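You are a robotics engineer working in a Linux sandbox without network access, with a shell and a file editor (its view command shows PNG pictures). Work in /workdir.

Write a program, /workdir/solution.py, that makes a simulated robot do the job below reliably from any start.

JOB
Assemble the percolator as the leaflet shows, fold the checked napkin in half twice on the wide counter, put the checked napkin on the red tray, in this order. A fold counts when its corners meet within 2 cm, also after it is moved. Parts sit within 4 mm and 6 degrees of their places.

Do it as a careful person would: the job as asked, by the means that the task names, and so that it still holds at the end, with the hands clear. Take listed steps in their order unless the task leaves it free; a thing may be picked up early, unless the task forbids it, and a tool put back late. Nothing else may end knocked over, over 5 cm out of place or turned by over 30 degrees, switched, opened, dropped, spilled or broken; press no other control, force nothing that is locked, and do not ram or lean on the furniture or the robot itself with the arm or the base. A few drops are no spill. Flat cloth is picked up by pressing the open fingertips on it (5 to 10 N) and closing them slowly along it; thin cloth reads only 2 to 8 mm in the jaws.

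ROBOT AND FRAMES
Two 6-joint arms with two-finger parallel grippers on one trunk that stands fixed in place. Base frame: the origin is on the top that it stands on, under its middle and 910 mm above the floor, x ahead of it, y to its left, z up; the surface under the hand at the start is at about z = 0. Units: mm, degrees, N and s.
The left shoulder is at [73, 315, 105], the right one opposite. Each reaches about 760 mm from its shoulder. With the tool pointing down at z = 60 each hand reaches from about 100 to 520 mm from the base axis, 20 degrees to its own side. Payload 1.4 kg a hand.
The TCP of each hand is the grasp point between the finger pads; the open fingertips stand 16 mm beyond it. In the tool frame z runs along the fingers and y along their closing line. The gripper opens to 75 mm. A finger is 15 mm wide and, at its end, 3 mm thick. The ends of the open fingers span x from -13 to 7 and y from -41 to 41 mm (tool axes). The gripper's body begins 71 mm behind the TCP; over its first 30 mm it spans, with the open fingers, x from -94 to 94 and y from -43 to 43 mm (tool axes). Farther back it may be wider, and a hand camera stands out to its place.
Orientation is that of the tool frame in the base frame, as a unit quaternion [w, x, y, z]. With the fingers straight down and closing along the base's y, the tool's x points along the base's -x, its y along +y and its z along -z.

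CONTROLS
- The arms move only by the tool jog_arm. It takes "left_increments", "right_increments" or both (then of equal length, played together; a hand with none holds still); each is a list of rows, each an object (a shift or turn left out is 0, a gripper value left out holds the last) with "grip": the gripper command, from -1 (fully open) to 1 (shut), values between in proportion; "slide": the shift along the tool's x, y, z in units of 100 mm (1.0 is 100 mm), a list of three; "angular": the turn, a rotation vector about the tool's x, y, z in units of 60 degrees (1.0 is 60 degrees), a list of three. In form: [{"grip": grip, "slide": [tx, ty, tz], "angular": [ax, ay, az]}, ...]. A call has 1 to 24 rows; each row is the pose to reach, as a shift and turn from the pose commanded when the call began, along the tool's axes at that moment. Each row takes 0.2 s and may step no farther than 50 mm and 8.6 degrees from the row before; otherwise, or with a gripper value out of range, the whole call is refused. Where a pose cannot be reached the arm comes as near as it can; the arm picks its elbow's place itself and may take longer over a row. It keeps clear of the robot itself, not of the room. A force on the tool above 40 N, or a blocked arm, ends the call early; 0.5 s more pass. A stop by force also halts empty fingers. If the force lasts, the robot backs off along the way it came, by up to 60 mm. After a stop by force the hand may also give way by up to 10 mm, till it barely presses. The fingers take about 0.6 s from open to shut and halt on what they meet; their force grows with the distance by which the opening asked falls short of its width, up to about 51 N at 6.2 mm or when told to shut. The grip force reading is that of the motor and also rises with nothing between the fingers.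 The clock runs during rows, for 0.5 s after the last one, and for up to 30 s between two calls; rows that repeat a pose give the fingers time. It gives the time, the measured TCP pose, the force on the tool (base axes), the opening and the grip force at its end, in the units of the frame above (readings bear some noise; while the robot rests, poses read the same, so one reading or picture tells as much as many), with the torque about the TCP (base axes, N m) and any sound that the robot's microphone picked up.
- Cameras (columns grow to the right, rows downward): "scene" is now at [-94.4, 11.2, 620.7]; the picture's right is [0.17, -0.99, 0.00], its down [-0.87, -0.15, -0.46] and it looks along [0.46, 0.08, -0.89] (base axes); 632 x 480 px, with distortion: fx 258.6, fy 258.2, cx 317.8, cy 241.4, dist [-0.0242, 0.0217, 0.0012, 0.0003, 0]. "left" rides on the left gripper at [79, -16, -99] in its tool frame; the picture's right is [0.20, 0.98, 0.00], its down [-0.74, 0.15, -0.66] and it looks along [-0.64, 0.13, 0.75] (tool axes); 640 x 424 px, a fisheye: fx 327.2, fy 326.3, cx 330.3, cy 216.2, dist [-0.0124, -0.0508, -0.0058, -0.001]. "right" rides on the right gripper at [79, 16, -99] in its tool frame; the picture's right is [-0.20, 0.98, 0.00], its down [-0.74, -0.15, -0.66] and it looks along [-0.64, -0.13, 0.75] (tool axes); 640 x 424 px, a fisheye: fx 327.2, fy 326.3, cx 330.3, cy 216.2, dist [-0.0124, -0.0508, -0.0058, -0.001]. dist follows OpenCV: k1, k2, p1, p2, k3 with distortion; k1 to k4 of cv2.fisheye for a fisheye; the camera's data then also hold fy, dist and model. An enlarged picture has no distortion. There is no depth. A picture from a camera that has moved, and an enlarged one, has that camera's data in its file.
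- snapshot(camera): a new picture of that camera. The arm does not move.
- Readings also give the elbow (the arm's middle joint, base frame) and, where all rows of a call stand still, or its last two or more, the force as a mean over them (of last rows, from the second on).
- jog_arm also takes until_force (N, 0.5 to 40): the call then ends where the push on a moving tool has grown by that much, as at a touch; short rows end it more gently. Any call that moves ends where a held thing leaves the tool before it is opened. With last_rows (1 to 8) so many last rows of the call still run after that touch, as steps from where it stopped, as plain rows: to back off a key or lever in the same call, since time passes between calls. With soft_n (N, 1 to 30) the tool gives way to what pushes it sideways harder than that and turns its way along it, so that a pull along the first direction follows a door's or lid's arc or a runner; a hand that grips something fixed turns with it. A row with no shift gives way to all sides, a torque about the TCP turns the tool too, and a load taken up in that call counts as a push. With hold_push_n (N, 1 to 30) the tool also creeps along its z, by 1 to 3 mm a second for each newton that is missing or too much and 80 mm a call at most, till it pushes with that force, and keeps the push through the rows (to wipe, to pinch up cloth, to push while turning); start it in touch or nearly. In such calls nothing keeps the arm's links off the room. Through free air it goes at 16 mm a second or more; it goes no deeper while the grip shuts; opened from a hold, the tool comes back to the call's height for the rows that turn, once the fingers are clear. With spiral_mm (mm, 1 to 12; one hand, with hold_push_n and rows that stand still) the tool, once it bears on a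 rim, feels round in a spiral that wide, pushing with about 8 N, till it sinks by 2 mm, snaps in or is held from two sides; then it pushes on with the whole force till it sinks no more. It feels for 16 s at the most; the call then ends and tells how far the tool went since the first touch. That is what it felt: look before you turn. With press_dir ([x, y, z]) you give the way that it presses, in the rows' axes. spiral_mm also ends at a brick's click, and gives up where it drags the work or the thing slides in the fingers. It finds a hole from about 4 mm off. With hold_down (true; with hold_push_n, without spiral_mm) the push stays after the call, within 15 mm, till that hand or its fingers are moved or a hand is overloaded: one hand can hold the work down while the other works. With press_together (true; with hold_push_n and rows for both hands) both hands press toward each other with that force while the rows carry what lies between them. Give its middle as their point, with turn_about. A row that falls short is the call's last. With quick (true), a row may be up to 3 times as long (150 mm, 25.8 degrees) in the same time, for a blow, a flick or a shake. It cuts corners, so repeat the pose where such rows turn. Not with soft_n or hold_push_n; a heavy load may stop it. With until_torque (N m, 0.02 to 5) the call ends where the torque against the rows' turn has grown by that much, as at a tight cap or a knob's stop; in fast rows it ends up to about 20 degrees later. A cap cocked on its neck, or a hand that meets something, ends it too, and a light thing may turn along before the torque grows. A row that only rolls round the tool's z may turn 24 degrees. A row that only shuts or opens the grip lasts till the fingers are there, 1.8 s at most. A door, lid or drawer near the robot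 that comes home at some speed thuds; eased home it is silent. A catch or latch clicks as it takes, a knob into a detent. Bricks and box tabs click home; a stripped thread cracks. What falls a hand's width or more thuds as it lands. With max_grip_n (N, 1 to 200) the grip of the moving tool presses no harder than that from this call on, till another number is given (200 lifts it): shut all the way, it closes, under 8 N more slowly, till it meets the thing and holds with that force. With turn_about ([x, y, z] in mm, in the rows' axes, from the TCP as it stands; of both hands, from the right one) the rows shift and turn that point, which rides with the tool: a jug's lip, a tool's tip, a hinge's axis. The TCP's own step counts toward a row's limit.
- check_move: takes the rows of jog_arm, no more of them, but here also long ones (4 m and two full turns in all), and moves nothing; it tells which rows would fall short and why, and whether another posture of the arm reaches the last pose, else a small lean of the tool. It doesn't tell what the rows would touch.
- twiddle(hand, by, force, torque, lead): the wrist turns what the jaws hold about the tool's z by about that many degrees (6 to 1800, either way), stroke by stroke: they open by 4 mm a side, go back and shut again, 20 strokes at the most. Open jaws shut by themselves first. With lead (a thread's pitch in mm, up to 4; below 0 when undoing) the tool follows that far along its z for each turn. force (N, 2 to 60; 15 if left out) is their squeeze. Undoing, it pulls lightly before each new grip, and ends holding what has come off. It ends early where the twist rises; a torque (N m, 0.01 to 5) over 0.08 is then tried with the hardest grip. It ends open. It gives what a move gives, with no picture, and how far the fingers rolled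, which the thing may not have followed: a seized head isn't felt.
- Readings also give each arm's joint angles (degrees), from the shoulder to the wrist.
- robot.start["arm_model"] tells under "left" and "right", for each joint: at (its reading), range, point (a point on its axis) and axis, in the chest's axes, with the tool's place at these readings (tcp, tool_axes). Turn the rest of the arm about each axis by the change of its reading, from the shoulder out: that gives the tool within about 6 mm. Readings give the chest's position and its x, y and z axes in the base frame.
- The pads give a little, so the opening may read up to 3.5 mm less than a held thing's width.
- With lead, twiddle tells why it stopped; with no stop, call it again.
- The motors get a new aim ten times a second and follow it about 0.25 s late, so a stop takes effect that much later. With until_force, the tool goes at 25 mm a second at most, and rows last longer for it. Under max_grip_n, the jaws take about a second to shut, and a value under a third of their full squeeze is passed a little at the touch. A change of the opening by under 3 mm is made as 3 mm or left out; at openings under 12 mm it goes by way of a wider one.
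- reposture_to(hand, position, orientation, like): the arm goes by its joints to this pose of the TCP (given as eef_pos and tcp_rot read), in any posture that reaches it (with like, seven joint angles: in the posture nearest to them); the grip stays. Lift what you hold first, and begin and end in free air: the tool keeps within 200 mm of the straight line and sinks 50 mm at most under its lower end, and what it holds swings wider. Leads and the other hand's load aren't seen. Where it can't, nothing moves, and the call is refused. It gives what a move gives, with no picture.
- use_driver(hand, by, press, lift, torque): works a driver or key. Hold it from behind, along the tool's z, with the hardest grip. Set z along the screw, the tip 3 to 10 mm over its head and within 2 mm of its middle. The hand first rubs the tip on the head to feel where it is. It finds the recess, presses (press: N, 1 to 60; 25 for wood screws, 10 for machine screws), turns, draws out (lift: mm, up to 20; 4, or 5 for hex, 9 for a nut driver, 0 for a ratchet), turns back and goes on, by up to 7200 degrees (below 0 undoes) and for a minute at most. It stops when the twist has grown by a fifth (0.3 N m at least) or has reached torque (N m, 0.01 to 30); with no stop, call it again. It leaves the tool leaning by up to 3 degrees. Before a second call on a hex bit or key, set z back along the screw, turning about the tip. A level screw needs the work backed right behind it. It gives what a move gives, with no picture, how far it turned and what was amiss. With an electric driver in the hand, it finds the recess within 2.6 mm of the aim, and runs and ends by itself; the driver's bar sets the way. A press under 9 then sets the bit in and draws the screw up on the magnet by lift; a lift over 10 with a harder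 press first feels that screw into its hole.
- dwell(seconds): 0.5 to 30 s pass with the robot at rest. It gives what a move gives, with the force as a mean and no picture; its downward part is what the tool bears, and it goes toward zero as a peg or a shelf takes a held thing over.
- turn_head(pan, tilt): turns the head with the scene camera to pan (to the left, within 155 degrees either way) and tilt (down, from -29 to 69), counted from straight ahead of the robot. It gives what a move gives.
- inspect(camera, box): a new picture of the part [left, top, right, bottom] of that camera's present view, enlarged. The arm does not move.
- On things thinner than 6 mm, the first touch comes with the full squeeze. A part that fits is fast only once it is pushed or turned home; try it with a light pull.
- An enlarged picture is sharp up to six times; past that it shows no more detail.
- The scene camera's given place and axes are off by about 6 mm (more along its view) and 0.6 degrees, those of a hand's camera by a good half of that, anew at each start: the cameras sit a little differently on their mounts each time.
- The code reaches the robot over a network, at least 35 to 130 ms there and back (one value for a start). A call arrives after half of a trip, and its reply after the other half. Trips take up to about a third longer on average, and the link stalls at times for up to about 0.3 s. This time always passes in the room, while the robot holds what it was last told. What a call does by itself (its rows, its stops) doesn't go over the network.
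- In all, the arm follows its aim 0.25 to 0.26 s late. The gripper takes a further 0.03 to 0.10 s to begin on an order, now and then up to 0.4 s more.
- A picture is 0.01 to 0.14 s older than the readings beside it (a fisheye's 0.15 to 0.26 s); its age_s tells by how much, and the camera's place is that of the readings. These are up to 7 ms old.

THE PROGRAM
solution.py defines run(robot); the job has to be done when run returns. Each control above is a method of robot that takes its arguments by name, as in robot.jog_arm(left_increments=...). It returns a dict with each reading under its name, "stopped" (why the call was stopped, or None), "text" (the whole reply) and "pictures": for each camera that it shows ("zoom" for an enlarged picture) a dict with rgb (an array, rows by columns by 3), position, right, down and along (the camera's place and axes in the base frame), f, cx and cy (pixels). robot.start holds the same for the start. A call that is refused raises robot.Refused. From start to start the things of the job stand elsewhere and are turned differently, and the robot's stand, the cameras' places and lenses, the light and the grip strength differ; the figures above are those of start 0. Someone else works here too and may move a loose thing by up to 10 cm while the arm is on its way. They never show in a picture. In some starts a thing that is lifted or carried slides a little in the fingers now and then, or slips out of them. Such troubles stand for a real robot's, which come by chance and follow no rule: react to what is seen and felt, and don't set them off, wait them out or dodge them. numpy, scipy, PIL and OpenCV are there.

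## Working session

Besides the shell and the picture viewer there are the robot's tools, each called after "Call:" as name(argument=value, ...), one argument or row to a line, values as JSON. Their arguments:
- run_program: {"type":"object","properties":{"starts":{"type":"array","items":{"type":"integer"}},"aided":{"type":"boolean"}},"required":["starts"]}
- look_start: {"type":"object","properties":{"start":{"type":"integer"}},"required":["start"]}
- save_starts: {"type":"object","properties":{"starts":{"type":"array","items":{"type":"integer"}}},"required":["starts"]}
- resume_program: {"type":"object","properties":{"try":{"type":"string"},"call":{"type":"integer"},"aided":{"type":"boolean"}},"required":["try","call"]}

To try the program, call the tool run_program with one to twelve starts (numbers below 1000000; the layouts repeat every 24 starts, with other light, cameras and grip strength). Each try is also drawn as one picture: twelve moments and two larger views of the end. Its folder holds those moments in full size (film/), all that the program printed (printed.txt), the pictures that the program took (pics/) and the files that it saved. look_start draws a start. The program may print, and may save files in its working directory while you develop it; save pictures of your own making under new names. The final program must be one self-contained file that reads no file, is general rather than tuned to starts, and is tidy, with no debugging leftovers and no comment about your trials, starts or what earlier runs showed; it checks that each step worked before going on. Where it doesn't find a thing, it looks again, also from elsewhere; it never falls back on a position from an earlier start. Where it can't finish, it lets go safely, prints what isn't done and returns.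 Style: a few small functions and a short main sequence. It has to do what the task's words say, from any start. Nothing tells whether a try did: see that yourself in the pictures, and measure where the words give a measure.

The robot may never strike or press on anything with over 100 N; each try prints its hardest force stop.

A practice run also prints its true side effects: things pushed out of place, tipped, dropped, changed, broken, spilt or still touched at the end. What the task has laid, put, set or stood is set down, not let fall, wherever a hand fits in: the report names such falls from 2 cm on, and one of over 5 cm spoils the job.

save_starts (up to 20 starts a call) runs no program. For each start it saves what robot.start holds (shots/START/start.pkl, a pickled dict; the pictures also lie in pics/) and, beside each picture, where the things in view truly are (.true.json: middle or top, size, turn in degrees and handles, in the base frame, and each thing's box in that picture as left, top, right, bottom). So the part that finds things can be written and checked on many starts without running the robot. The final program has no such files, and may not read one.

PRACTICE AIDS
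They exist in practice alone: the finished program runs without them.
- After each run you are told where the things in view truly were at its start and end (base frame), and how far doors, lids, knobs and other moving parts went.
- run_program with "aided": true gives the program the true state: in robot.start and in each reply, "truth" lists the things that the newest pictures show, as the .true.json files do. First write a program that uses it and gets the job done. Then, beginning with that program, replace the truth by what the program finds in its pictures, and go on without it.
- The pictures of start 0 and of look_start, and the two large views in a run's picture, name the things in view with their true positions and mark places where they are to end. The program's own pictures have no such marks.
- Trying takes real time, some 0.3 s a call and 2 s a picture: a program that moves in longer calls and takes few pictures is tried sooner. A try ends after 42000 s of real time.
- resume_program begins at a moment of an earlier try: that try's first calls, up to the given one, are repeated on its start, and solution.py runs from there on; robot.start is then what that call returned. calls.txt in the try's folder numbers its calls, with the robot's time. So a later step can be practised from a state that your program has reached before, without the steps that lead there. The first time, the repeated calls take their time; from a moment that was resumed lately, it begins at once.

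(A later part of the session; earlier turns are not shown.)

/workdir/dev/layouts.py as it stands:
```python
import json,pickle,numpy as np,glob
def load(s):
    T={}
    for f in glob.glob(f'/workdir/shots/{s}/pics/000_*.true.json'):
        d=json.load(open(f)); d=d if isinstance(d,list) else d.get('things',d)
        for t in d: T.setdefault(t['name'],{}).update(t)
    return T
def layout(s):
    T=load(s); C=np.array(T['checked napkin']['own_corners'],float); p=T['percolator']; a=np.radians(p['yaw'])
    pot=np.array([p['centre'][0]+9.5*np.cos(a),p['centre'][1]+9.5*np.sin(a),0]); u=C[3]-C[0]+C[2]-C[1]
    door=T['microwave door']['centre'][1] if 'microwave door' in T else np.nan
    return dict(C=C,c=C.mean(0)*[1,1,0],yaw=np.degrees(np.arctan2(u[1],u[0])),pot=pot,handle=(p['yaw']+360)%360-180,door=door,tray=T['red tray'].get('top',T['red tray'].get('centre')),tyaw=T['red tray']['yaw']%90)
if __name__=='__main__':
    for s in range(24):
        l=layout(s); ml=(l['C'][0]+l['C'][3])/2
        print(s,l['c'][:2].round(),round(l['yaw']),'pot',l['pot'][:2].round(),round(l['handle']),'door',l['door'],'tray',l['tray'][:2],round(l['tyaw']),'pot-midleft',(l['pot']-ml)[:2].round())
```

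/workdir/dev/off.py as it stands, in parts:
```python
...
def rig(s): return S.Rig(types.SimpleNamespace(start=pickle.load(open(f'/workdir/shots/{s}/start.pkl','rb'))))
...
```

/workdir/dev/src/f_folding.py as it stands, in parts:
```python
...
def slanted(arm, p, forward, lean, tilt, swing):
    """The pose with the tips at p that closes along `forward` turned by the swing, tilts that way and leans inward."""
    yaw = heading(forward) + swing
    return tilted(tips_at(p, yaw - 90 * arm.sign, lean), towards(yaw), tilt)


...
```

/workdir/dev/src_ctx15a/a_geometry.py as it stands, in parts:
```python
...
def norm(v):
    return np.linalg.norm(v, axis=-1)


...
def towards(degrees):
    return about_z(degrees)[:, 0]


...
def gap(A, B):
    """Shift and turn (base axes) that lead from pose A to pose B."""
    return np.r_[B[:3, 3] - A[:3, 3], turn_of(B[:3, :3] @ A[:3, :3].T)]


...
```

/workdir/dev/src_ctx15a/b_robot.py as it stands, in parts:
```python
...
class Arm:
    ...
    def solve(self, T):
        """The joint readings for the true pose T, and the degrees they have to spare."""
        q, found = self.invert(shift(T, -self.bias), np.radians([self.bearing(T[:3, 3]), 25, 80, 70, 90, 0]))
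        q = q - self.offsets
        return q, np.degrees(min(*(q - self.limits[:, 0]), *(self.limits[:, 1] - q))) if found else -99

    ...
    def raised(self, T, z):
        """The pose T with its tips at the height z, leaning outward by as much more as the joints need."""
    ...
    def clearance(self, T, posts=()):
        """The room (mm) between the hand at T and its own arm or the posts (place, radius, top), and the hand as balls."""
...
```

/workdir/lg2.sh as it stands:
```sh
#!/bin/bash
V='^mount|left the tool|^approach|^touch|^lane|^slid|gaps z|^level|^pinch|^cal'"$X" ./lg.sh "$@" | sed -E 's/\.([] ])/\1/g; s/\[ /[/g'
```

```bash
cd /workdir && cat dev/sim/cl.py dev/sim/fl.py; cat dev/off.py; X='|^arr' ./lg2.sh runs/118*
```

```text
"""My own rough model of the napkin (mm outside, m inside)."""
import mujoco, numpy as np, cv2, time, pickle, warnings
mujoco.set_mju_user_warning(lambda m:None); warnings.simplefilter("ignore")
from scipy.spatial.transform import Rotation as Ro
N=19; S=19.05
idx=lambda i,j:i*N+j
def tris(i0,i1,j0,j1):
    T=[]
    for i in range(i0,i1):
        for j in range(j0,j1):
            a,b,c,d=idx(i,j),idx(i+1,j),idx(i+1,j+1),idx(i,j+1)
            T+= [(a,b,c),(a,c,d)] if (i+j)%2 else [(a,b,d),(b,c,d)]
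    return np.array(T)
TR=tris(0,N-1,0,N-1)
def rest(seed=0,wave=1):
    u,v=np.meshgrid(np.linspace(-1,1,N),np.linspace(-1,1,N),indexing='ij'); r=np.random.default_rng(seed)
    P=np.dstack([u*9*S+wave*2*np.sin(3*v+u*2+r.uniform(0,6)),v*9*S+wave*2*np.sin(3*u-v*2+r.uniform(0,6)),0*u+1]).reshape(-1,3); return P
def model(Lb=12,mu=.5,muc=.5,R=.001,dt=.002,patch=6,damp=25,seed=0,it=30,skip=0,shear=0):
    P=rest(seed)/1000; M=.02; mv=M/N/N; w=M*9.81/.343**2; B=w*(Lb/1000)**3; t=.001; E=12*B/t**3
    f=lambda a:' '.join(map(str,np.ravel(a)))
    wt=np.ones((N,N));  wt=wt.ravel()*M/wt.sum()
    bodies=''.join(f'<body name="v{k}" pos="{f(p)}"><inertial pos="0 0 0" mass="{wt[k]}" diaginertia="1e-9 1e-9 1e-9"/>'+''.join(f'<joint type="slide" axis="{f(a)}" damping="{damp*wt[k]}"/>' for a in np.eye(3))+f'<geom size="{R}" contype="1" conaffinity="0" friction="{mu}"/></body>' for k,p in enumerate(P))
    fl=f'<flex name="s" dim="2" radius="{R}" body="{" ".join(f"v{k}" for k in range(N*N))}" element="{f(TR)}"><contact contype="0" conaffinity="0" selfcollide="none"/><elasticity young="{E}" poisson="0" thickness="{t}" elastic2d="bend"/></flex>'
    G=np.arange(N*N).reshape(N,N); allv=' '.join(f'v{k}' for k in range(N*N)); pairs=lambda *ab:np.vstack([np.c_[a.ravel(),b.ravel()] for a,b in ab])
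    rods=lambda name,e,k:f'<flex name="{name}" dim="1" radius="{R}" body="{allv}" element="{f(e)}"><contact contype="0" conaffinity="0" selfcollide="none"/><edge stiffness="{k}"/></flex>'
    if skip: fl+=rods('k',pairs((G[2:],G[:-2]),(G[:,2:],G[:,:-2])),skip)
    if shear: fl+=rods('g',pairs((G[1:],G[:-1]),(G[:,1:],G[:,:-1])),0)+rods('d',pairs((G[1:,1:],G[:-1,:-1]),(G[1:,:-1],G[:-1,1:])),shear)
    for i in range(0,N-1,patch):
        for j in range(0,N-1,patch):
            T=tris(i,min(i+patch,N-1),j,min(j+patch,N-1)); vs,e=np.unique(T,return_inverse=True)
            fl+=f'<flex dim="2" radius="{R}" body="{" ".join(f"v{k}" for k in vs)}" element="{f(e)}"><contact contype="2" conaffinity="2" selfcollide="bvh" internal="false" friction="{muc}" solref=".004 1"/></flex>'
    hands=''.join(f'<body name="f{h}{s}" mocap="true" pos="{h} {s} 2"><geom type="box" size=".0075 .0015 .03" pos="0 0 -.03" contype="0" conaffinity="2" friction=".6" priority="1" solref=".004 1"/></body>' for h in (0,1) for s in (0,1))
    pins=''.join(f'<body name="m{k}" mocap="true"/>' for k in range(24)); eq=''.join(f'<connect name="e{k}" body1="v0" body2="m{k}" anchor="0 0 0" active="false" solref=".004 1" solimp=".99 .99 .001"/>' for k in range(24))
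    return mujoco.MjModel.from_xml_string(f'''<mujoco><option timestep="{dt}" solver="CG" tolerance="1e-6" iterations="{it}" ls_iterations="8" jacobian="sparse" cone="elliptic" impratio="10"/><size memory="200M"/><default><geom solref=".004 1"/></default>
<worldbody><geom type="plane" size="1 1 .1" friction="{mu}" contype="0" conaffinity="1"/>{bodies}{hands}{pins}</worldbody><deformable>{fl}</deformable><equality>{eq}<flex flex="{'g' if shear else 's'}" solref=".004 1" solimp=".97 .99 .001"/></equality></mujoco>''')
class Sim:
    def __init__(s,X=None,**k):
        s.m=model(**k); s.d=mujoco.MjData(s.m); s.P=rest(k.get('seed',0)); s.held={}; s.frames=[]; s.T=[None,None]; s.w=[None,None]
        if X is not None: s.d.qpos[:]=(X-s.P).ravel()/1000
        s.m.eq_data[:24]=0
    @property
    def X(s): return s.P+s.d.qpos.reshape(-1,3)*1000
    def grab(s,h,vs,T):
        s.T[h]=T
        for n,v in enumerate(vs):
            k=h*12+n; s.m.eq_obj1id[k]=v+1; s.d.eq_active[k]=1; s.held[k]=T[:3,:3].T@(s.X[v]-T[:3,3]); s.d.mocap_pos[4+k]=s.X[v]/1000
    def free(s,h):
        for k in range(h*12,h*12+12): s.d.eq_active[k]=0; s.held.pop(k,0)
    def wait(s,t): mujoco.mj_step(s.m,s.d,int(t/s.m.opt.timestep))
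    def go(s,Ts,speed=150,w=None,t=0):
        A=list(s.T); W=list(s.w); D={h:(T[:3,3]-A[h][:3,3],Ro.from_matrix(T[:3,:3]@A[h][:3,:3].T).as_rotvec()) for h,T in enumerate(Ts) if T is not None}
        n=int(max(max(np.linalg.norm(p),np.linalg.norm(r)*35) for p,r in D.values())/speed/s.m.opt.timestep+t/.002)+1
        for i in range(1,n+1):
            for h,(p,r) in D.items():
                T=np.eye(4); T[:3,:3]=Ro.from_rotvec(r*i/n).as_matrix()@A[h][:3,:3]; T[:3,3]=A[h][:3,3]+p*i/n; s.T[h]=T
                if w is not None: s.w[h]=W[h]+(w-W[h])*i/n
                if s.w[h] is not None:
                    for q,sg in enumerate((-1,1)): s.d.mocap_pos[2*h+q]=(T[:3,3]+T[:3,1]*sg*(s.w[h]/2+1.5))/1000; s.d.mocap_quat[2*h+q]=np.roll(Ro.from_matrix(T[:3,:3]).as_quat(),1)
            for k,p in s.held.items(): T=s.T[k//12]; s.d.mocap_pos[4+k]=(T[:3,:3]@p+T[:3,3])/1000
            mujoco.mj_step(s.m,s.d)
    def snap(s): s.frames.append((s.X.copy(),[None if T is None else T.copy() for T in s.T]))
def draw(X,Ts,az,el,c=None,size=240,scale=.62):
    c=X.mean(0) if c is None else np.array(c); a,e=np.radians([az,el]); f=-np.array([np.cos(a)*np.cos(e),np.sin(a)*np.cos(e),np.sin(e)]); r=np.array([-np.sin(a),np.cos(a),0]); dn=np.cross(f,r)
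    H=size*3//4; pr=lambda p:(((p-c)@np.c_[r,dn])*scale*2*size/240+[size,H]).astype(np.int32)
    im=np.full((2*H,2*size,3),235,np.uint8); V=X[TR]; n=np.cross(V[:,1]-V[:,0],V[:,2]-V[:,0]); n/=np.linalg.norm(n,axis=1)[:,None]
    for v in V: cv2.fillConvexPoly(im,pr(v*[1,1,0]),(200,200,200))
    zb=np.full(im.shape[:2],1e9); yy,xx=np.mgrid[:2*H,:2*size]; k=scale*2*size/240
    for t,v,nn in zip(TR,V,n):
        q=pr(v); lo=np.maximum(q.min(0),0); hi=np.minimum(q.max(0)+1,[2*size,2*H])
        if (hi<=lo).any() or abs(nn@f)<.02: continue
        sl=np.s_[lo[1]:hi[1],lo[0]:hi[0]]; m=np.zeros(zb[sl].shape,np.uint8); cv2.fillConvexPoly(m,q-lo,1)
        z=((v[0]-c)@nn-(xx[sl]-size)/k*(r@nn)-(yy[sl]-H)/k*(dn@nn))/(f@nn); dz=(v-c)@f; z=z.clip(dz.min(),dz.max()); m=(m>0)&(z<zb[sl]); zb[sl][m]=z[m]
        i,j=(t//N).min(),(t%N).min(); col=np.array((60,190,250) if j<9 else (240,150,90))*(.45+.55*abs(nn@[.3,.3,.9]))*(1-.12*((i+j)%2))*(1 if i<9 else .8); im[sl][m]=col
    for T in Ts:
        if T is not None: p=T[:3,3]; cv2.line(im,pr(p),pr(p-T[:3,2]*50),(0,0,0),4); cv2.line(im,pr(p-T[:3,2]*50),pr(p-T[:3,2]*50+T[:3,0]*20),(0,0,200),3)
    return cv2.resize(im,(size,H),interpolation=cv2.INTER_AREA)
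def sheet(rows,path='/workdir/pics/m.png'):
    W=max(map(len,rows)); cv2.imwrite(path,np.vstack([np.hstack(r+[0*r[0]]*(W-len(r))) for r in rows]))
def pose(p,R=np.diag([-1.,1,-1])): T=np.eye(4); T[:3,:3]=R; T[:3,3]=p; return T
from cl import *
import sys
from multiprocessing import Pool
src=open('../src/a_geometry.py').read(); exec(src[:src.index('# ---------------------------------------------------------------- pictures')])
def slanted(sg,p,f,lean,tilt,swing): yaw=heading(f)+swing; T=tilted(tips_at(p,yaw-90*sg,lean),towards(yaw),tilt); return rigid(T[:3,:3],p)
MODELS=[dict(Lb=a,skip=b,shear=c,mu=d,muc=e+.1,damp=14,it=30) for a,b,c,d,e in ((22,.07,6,.25,.35),(10,.09,6,.3,.4),(18,.08,4,.3,.35),(26,.06,7,.3,.4),(8,.07,3,.25,.3),(16,.1,6,.2,.3))]
def strip(k,M=None):
    s=Sim(seed=k,**(M or MODELS[k%6])); P=s.P.reshape(N,N,3); X=P.copy(); r=np.random.default_rng(k); z=np.r_[1,16,12,3.2*np.ones(7)]
    for j in range(10,N):
        d=P[:,j]-P[:,j-1]; X[:,j]=X[:,j-1]+np.c_[d[:,0],-np.sqrt(np.maximum(d[:,1]**2-(z[j-9]-z[j-10])**2,1)),0*d[:,0]+z[j-9]-z[j-10]]
    s.d.qpos[:]=(X.reshape(-1,3)-s.P).ravel()/1000; s.wait(.4); return s
SG=(-1,1) # hand 0 right, 1 left
def clamp(s,h,corner,stance,depth,inset=(0,0)):
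    """pin line `depth` inside the corner along the closing line; only the outermost vertices in the jaws are tied"""
    sg=SG[h]; f=towards(0); out=towards(stance[2]); e=corner*FLAT-[inset[0],sg*inset[1],0]+UP*2; p=e-out*depth; X=s.X; J=np.arange(N*N)%N
    vs={int(np.argmin(norm(X-e)+1e3*~m)) for m in (J<=9,J>=9)}; s.grab(h,list(vs),slanted(sg,p,f,stance[0]*0,-90,stance[2]))
    Ts=[None,None]; Ts[h]=slanted(sg,p+UP*7,f,stance[0],0,stance[2]); s.go(Ts,150); s.w[h]=40; s.go(Ts,w=4.5,t=.25); return p
def lying(s): X=s.X; return [(X[idx(0,0)]+X[idx(0,18)])/2*FLAT,X[idx(0,9)]*FLAT]
def let_go(s,f,mode='old'):
    for h in (0,1): s.w[h]=4.5; s.free(h)
    up=lambda T:T[:3,1]*np.sign(T[2,1]); s.go([shift(T,17*up(T)) for T in s.T],60,w=38)
    s.go([shift(T,-25*unit(T[:3,2]*FLAT)+UP*10) for T in s.T],75); s.go([shift(T,-10*f+UP*50) for T in s.T],150); s.wait(.3)
def score(s):
    X=s.X; L=lying(s); a=unit(L[1]-L[0]); M=np.c_[np.cross(a,UP),a]; C=X[[idx(18,0),idx(18,18),idx(0,18),idx(0,0)]]
    return np.r_[norm(C[:,None]-C).max(),(C[0]-C[3])@M,(C[1]-C[2])@M,(X[idx(18,9)]-X[idx(0,9)])@M,heading(a)-90,C[:,2].max()]
def flip(k,R=((0,0,-45),12),L=((25,0,40),15),lean=(30,30),laid=(12,10),lag=4,first=[(0,50,0),(20,140,30)],tilt=40,fin=45,lay=[(90,140),(45,103),(20,67),(5,34),(0,15)],wide=0,sw=(0,0),go=let_go):
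    s=strip(k); X=s.X; f=towards(0); r=np.random.default_rng(k)
    G=[clamp(s,h,c+r.normal(0,2,3),*a) for h,(c,a) in enumerate((((X[idx(18,0)]+X[idx(18,18)])/2,R),(X[idx(18,9)],L)))]; W=G[1][1]-G[0][1]+wide
    for a,z,t in first: s.go([slanted(SG[h],G[h]+f*a+UP*z+[0,SG[h]*wide/2,0],f,lean[h],t,0) for h in (0,1)])
    s.snap()
    for a,z in lay:
        if z>40: Ly=lying(s); ac=unit(Ly[1]-Ly[0]); f=np.cross(ac,UP)
        s.go([slanted(SG[h],Ly[0]+f*(a+laid[0]+lag*h)+ac*(laid[1]+W*h)+UP*z,f,lean[h],tilt if z>40 else fin,sw[h]) for h in (0,1)]); s.wait(.05)
        if (a,z) in (lay[1],lay[-1]): s.snap()
    go(s,f); s.snap(); return score(s),s.frames
def job(a): return a[0](a[1],**a[2])
def batch(fn,n=6,show=(),**k):
    with Pool(2) as p: res=p.map(job,[(fn,i,k) for i in range(n)])
    A=np.array([r[0] for r in res]); f=lambda v:' '.join(f'{x:.0f}' for x in v); print(str(k).replace(' ','').replace("'",'')[:90],'max',f(A[:,0]),'| mean',f(A[:,1:].mean(0)),'| sd',f(A[:,1:].std(0)),flush=True)
    if show: sheet([[draw(*fr,-100,25,scale=.62 if j<2 else .85) for j,fr in enumerate(res[i][1])]+[draw(*res[i][1][-1],170,50,scale=.9)] for i in show])
    return res
def morph(s,targets,t=.25):
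    A={k:s.held[k].copy() for k in targets}; n=int(t/.002)
    for i in range(1,n+1):
        for k,p in targets.items(): s.held[k]=A[k]+(p-A[k])*i/n; s.d.mocap_pos[4+k]=apply(s.T[k//12],s.held[k])/1000
        mujoco.mj_step(s.m,s.d)
def ridge(s,h,cols,row=9):
    """cols: (column, layer)"""
    X=s.X; p=np.mean([X[idx(row,j)] for j,_ in cols],0)*FLAT; T=slanted(SG[h],p,towards(0),0,0,0); vs=[(idx(row+i,j),i,l) for j,l in cols for i in (-1,0,1)]
    s.grab(h,[v for v,_,_ in vs],T)
    for th in (.5,1,1.5): morph(s,{h*12+n:apply(inv(T),[p[0]+i*(19*np.cos(th)+2*l*np.sin(th)),X[v][1],1+2.5*l+19*np.sin(th)*(i==0)]) for n,(v,i,l) in enumerate(vs)},.08)
    return p
def crease(k,R='ridge',L='ridge',tilt=(40,40),apart=4,top=181,lean=(0,0),end=13):
    s=strip(k); X=s.X; f=towards(0); r=np.random.default_rng(k)
    G=[ridge(s,0,[(1,0),(17,1)]) if R=='ridge' else ridge(s,0,[(0,0)]) if R=='bottom' else clamp(s,0,(X[idx(9,0)]+X[idx(9,18)])/2+r.normal(0,2,3),(0,0,-90),20),
       ridge(s,1,[(10,1)]) if L=='ridge' else ridge(s,1,[(9,0)]) if L=='crease' else clamp(s,1,X[idx(9,9)]+r.normal(0,2,3),(0,0,90),20)]; s.snap()
    R0=[T[:3,:3] for T in s.T]
    def at(a,z,t): return [rigid(rotvec([0,-np.radians(t*tilt[h]),0])@rotvec([-SG[h]*np.radians(lean[h]),0,0])@R0[h],G[h]+[a,SG[h]*apart,z]) for h in (0,1)]
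    s.go(at(0,70,0)); s.go(at(0,top,.7)); s.wait(.3); s.snap()
    for a,z in [(-20,161),(-65,141),(-105,109),(-196,20),(-206,end)]:
        s.go(at(a,z,1))
        if z in (109,end): s.snap()
    if min(tilt)>20 and 'side' not in (R,L): let_go(s,f)
    else: s.free(0); s.free(1); s.wait(.4)
    s.snap(); return score(s),s.frames
def cam(X,T,h,size=(276,254)):
    sg=SG[h]; R=T[:3,:3]@np.array([[.2*sg,.98,0],[-.74,.15*sg,-.66],[-.64,.13*sg,.75]]).T; e=apply(T,np.array([79,-16*sg,-99])-TIP); c=(X-e)@R
    r=np.hypot(c[:,0],c[:,1]); t=np.arctan2(r,c[:,2]); uv=c[:,:2]*(t*(1-.0124*t**2-.05*t**4)/r)[:,None]*327+[330,216]; im=np.full((424,640,3),(110,150,0),np.uint8)
    V=X[TR]; n=np.cross(V[:,1]-V[:,0],V[:,2]-V[:,0]); n/=norm(n)[:,None]
    for k in np.argsort(-norm(V.mean(1)-e)):
        t=TR[k]; i,j=(t//N).min(),(t%N).min(); cv2.fillConvexPoly(im,uv[t].astype(np.int32),(np.array((60,190,250) if j<9 else (240,150,90))*(.45+.55*abs(n[k]@[.3,.3,.9]))*(1-.12*((i+j)%2))).tolist())
    return cv2.resize(im[:,90:550],size,interpolation=cv2.INTER_AREA)
def deep(s,h,corner,stance,depth):
    sg=SG[h]; f=towards(0); out=towards(stance[2]); p=corner*FLAT-out*depth+UP*2; X=s.X; rel=X-p; a=rel@out; b=np.abs(rel@np.cross(UP,out))
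    c=np.hypot(np.maximum(-a,0)*2,np.maximum(b-7,0)); J=np.arange(N*N)%N; vs=set()
    for m in (J<=9,J>=9): o=np.argsort(c+1e3*~m); vs|=set(o[:2])|set(v for v in o[:4] if c[v]<8)
    s.grab(h,list(vs),slanted(sg,p,f,0,-90,stance[2])); Ts=[None,None]; Ts[h]=slanted(sg,p,f,0,0,stance[2]); s.go(Ts,120); s.grab(h,list(vs),slanted(sg,p,f,*stance)); return p
I=lambda v:str(np.round(v).astype(int).tolist()).replace(' ','')
def tube(s):
    X=s.X; p=X[idx(18,9)]*FLAT-[4,4,0]; s.grab(1,[idx(18,9),idx(18,10)],slanted(1,p,towards(0),25,0,40)); return X[idx(18,9)]*FLAT
def bite(s,h,T,w=60,back=45):
    Ts=[None,None]; s.T[h]=shift(T,-T[:3,2]*back); s.w[h]=w; Ts[h]=T; s.go(Ts,150); s.go(Ts,w=4.5,t=.5); q=apply(inv(T),s.X)
    vs=[v for v in range(N*N) if abs(q[v,1])<5 and q[v,2]<1 and -9+.9*q[v,2]<q[v,0]<11]; s.grab(h,vs[:12],T); return [divmod(v,N) for v in vs],q[[idx(18,0),idx(18,18)]]
def flipx(k,D=34,st=(35,0,30),inset=15,depth=15,lean=(30,30),laid=(20,15),lag=12,W=128,first=[(-35,85,20),(0,120,30),(30,140,30)],tilt=30,fin=45,lay=[(90,130),(40,95),(18,62),(5,34),(0,15)],sw=(0,0),go=let_go,v=0):
    s=strip(k); X=s.X.copy(); f=towards(0); r=np.random.default_rng(k); d=-towards(45)
    p=deep(s,1,X[idx(18,9)],(5,0,45),D); s.go([None,shift(s.T[1],UP*34+d*8)])
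    for a,z in ((25,65),(60,95),(72,108)): s.go([None,slanted(1,p+d*a+UP*z,f,30,0,20)])
    s.wait(.1); c=s.X[[idx(18,0),idx(18,18)]].mean(0)+r.normal(0,2.5,3); T=slanted(-1,c,f,*st); T=shift(T,T[:3,:3]@[-inset,0,depth]); got=bite(s,0,T); s.snap()
    if v: print(got[0],I(got[1]))
    G=[X[idx(18,0)]*FLAT+[-20,15,0]]; G+=[G[0]+[0,W,0]]
    for a,z,t in first: s.go([slanted(SG[h],G[h]+f*a+UP*z,f,lean[h],t,0) for h in (0,1)])
    s.snap()
    for a,z in lay:
        if z>40: Ly=lying(s); ac=unit(Ly[1]-Ly[0]); f=np.cross(ac,UP)
        s.go([slanted(SG[h],Ly[0]+f*(a+laid[0]+lag*h)+ac*(laid[1]+W*h)+UP*(z+8*h*(z<40)),f,lean[h],tilt if z>40 else fin,sw[h]) for h in (0,1)]); s.wait(.05)
        if (a,z) in (lay[1],lay[-1]): s.snap()
    go(s,f); s.snap(); return score(s),s.frames
import sys,pickle,types,importlib.util; sys.path.insert(0,'/workdir/dev')
import numpy as np
from layouts import layout
spec=importlib.util.spec_from_file_location('S','/workdir/solution.py'); S=importlib.util.module_from_spec(spec); spec.loader.exec_module(S)
def rig(s): return S.Rig(types.SimpleNamespace(start=pickle.load(open(f'/workdir/shots/{s}/start.pkl','rb'))))
def posts(l):
    pot=l['pot']; h=S.towards(l['handle'])
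    return [(pot,44,118),(pot,10,150),(pot+65*h,15,110),(pot-50*h,10,118),(S.MAST,30,600),(np.array([330,l['door']+65-5000,0]),5000,300)]
= 118_start113
right hand: joint 4 at its end; short by 18.0 mm and 6.0 degrees)']
roll 34 26 1.80
K [[-8,-7,0],[-3,6,1],[333,7,0],[339,10,1]] [42 147 14] # 34
up [[-8,-5,2],[2,18,6],[334,7,0],[339,10,1]] [66 129 61] # 36
up [[-2,-10,20],[9,6,26],[334,7,0],[339,10,1]] [86 109 93] # 38
up [[5,-16,36],[17,-3,41],[334,7,0],[339,10,1]] [95 98 113] # 40
T -106.19
right hand: joint 4 at its end; short by 5.0 mm and 6.0 degrees)']
clamp 0.00 [[11,-3,18],[-4,8,19]]
held [[0,-10,33],[14,0,40],[334,7,0],[339,10,1]] [2 -3 43] [95 98 114] # 48
trk 143 hand [21,-23,117] corner [-8,2] w 171 4
trk 119 hand [-27,-57,111] corner [-2,14] w 169 23
trk 104 hand [-3,-33,96] corner [-7,16] w 171 25
trk 88 hand [-16,-39,80] corner [-11,20] w 167 25
trk 60 hand [-37,-44,53] corner [-9,26] w 162 26
trk 18 hand [-53,-50,11] corner [-9,26] w 162 26
down [[84,123,2],[88,126,1],[161,44,0],[168,45,1]] [150 86 16] # 80
look [324 -82] 32 [188 174] gaps 110 114 6 7 110 115 [[53,16],[-50,-21],[-56,-17],[52,22]] z 47 # 84
```

```bash
cd /workdir; nproc; cat tags.py
```

```text
2
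import cv2,numpy as np,sys,glob
# tags.py "a b c:0 c:1" size dirs
tags=sys.argv[1].split(); S=int(sys.argv[2]); rows=[]
def g(im): return (255*(im/max(np.percentile(im,99),1)).clip(0,1)**.75).astype(np.uint8)
for d in sys.argv[3:]:
    ims=[]
    for t in tags:
        t,_,i=t.partition(':')
        try: im=cv2.imread(sorted(glob.glob(f'{d}/s*_{t}.jpg'))[int(i or -1)])
        except: im=np.zeros((480,632,3),np.uint8)
        im=im[60:400,130:498] if t=='look' else im[60:440,110:522] if im.shape[0]==480 else im[:,90:550]
        ims.append(cv2.resize(g(im),(S,S*12//13),interpolation=cv2.INTER_AREA))
    r=np.hstack(ims); cv2.putText(r,d[5:],(2,14),0,.5,(0,255,255),1)
    n=-(-len(tags)*S//1950); k=-(-len(tags)//n); r=np.hstack([r,np.zeros((r.shape[0],(k*n-len(tags))*S,3),np.uint8)]); rows+=np.split(r,n,1)
cv2.imwrite('pics/m.png',np.vstack(rows))
```

```bash
cd /workdir; cat > dev/t12.py <<'E'
from off import *
np.set_printoptions(precision=0,suppress=True,linewidth=200)
r=rig(17); L,R=r.arms
def apart(A,B):
    a,b=L.clearance(A)[1][:,None],R.clearance(B)[1]; return round(np.min(S.norm(a[...,:3]-b[...,:3])-a[...,3]-b[...,3]))
for mid,h in (((295,-130),0),((310,-125),16),((295,-240),0),((295,-200),24),((280,-125),8)):
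    f=S.towards(h); l=np.cross(S.UP,f); m=np.r_[mid,0]; D=m+f*171-l*86; K=m+f*171+l*86; dg=S.towards(h+45)
    roll=L.raised(S.slanted(L,K-dg*10,f,20,-2,45),0); up=S.slanted(L,K-dg*112+S.UP*115,f,45,0,20)
    o=[round(L.clearance(up)[0])]
    for p,z,st in ((D-l*45-f*40,80,(25,0,-25)),(D-l*45+f*30,80,(25,0,-25)),(D-f*15-l*2,25,(20,0,25)),(D-f*15-l*2,65,(20,0,25)),(D-f*15-l*2,25,(35,0,10)),(D-f*15-l*2,25,(10,0,35))):
        T0=S.slanted(R,p,f,*st); T=R.raised(T0,z); o+=[(round(np.degrees(S.norm(S.gap(T0,T)[3:]))),apart(roll,T),apart(up,T))]
    print(mid,h,*o)
E
cd dev && python3 t12.py
```

```text
(295, -130) 0 116 (0, 146, 108) (0, 144, 130) (0, 92, 77) (0, 91, 87) (0, 121, 113) (0, 65, 52)Traceback (most recent call last):
  File "/workdir/dev/t12.py", line 11, in <module>
    T0=S.slanted(R,p,f,*st); T=R.raised(T0,z); o+=[(round(np.degrees(S.norm(S.gap(T0,T)[3:]))),apart(roll,T),apart(up,T))]
                               ~~~~~~~~^^^^^^
  File "/workdir/solution.py", line 282, in raised
    raise Trouble(f'the {self.side} hand cannot reach {np.round(p)}')
S.Trouble: the right hand cannot reach [ 484. -167.   25.]
```

```bash
cd /workdir/dev && cat > t12.py <<'E'
from off import *
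r=rig(17); L,R=r.arms
print(np.degrees(R.limits).round().tolist())
for p in ((484,-167,25),(455,-216,25),(455,-326,25)):
  print(p)
  for yaw in (0,15,30,45):
    print(' yaw',yaw,*[' '.join(f'{R.solve(S.slanted(R,np.array(p),S.towards(0),lean,tilt,yaw))[1]:3.0f}' for lean in (0,15,30,45))+' |' for tilt in (-15,0,15,30)])
E
python3 t12.py
```

```text
[[-148.0, 173.0], [-88.0, 118.0], [2.0, 175.0], [-88.0, 88.0], [2.0, 178.0], [-118.0, 118.0]]
(484, -167, 25)
 yaw 0 -99 -11  -1   5 |  14  22  27  30 |  39  46  40  35 |  52  46  40  34 |
 yaw 15 -99 -99 -99 -99 |  16  17  14   8 |  36  30  22  12 |  36  30  22  11 |
 yaw 30 -14 -99 -99 -99 |  18  11   1 -16 |  20  13   3 -10 |  20  12   1 -15 |
 yaw 45  -6 -99 -99 -99 |   5  -1 -13 -99 |   3  -5 -15 -29 |   3  -7 -21 -39 |
(455, -216, 25)
 yaw 0  -3   1   4   4 |  22  26  28  25 |  44  40  33  24 |  48  40  33  24 |
 yaw 15  -2  -4  -8 -15 |  23  21  16   5 |  31  23  14   1 |  31  23  13  -1 |
 yaw 30   1  -7 -20 -99 |  16   8  -0 -12 |  14   6  -5 -19 |  14   4  -9 -27 |
 yaw 45   4  -9 -30 -99 |   0  -7 -15 -28 |  -3 -12 -23 -36 |  -4 -16 -30 -48 |
(455, -326, 25)
 yaw 0   0  -2  -7 -14 |  24  22  15   4 |  30  22  13  -0 |  30  22  12  -3 |
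 yaw 15   3  -5 -17 -35 |  15   8  -1 -13 |  14   5  -6 -20 |  13   3 -10 -29 |
 yaw 30   3  -7 -25 -99 |  -1  -8 -16 -26 |  -4 -13 -24 -37 |  -5 -17 -32 -49 |
 yaw 45 -11 -15 -30 -99 | -17 -22 -29 -99 | -21 -30 -40 -50 | -25 -37 -51 -64 |
```

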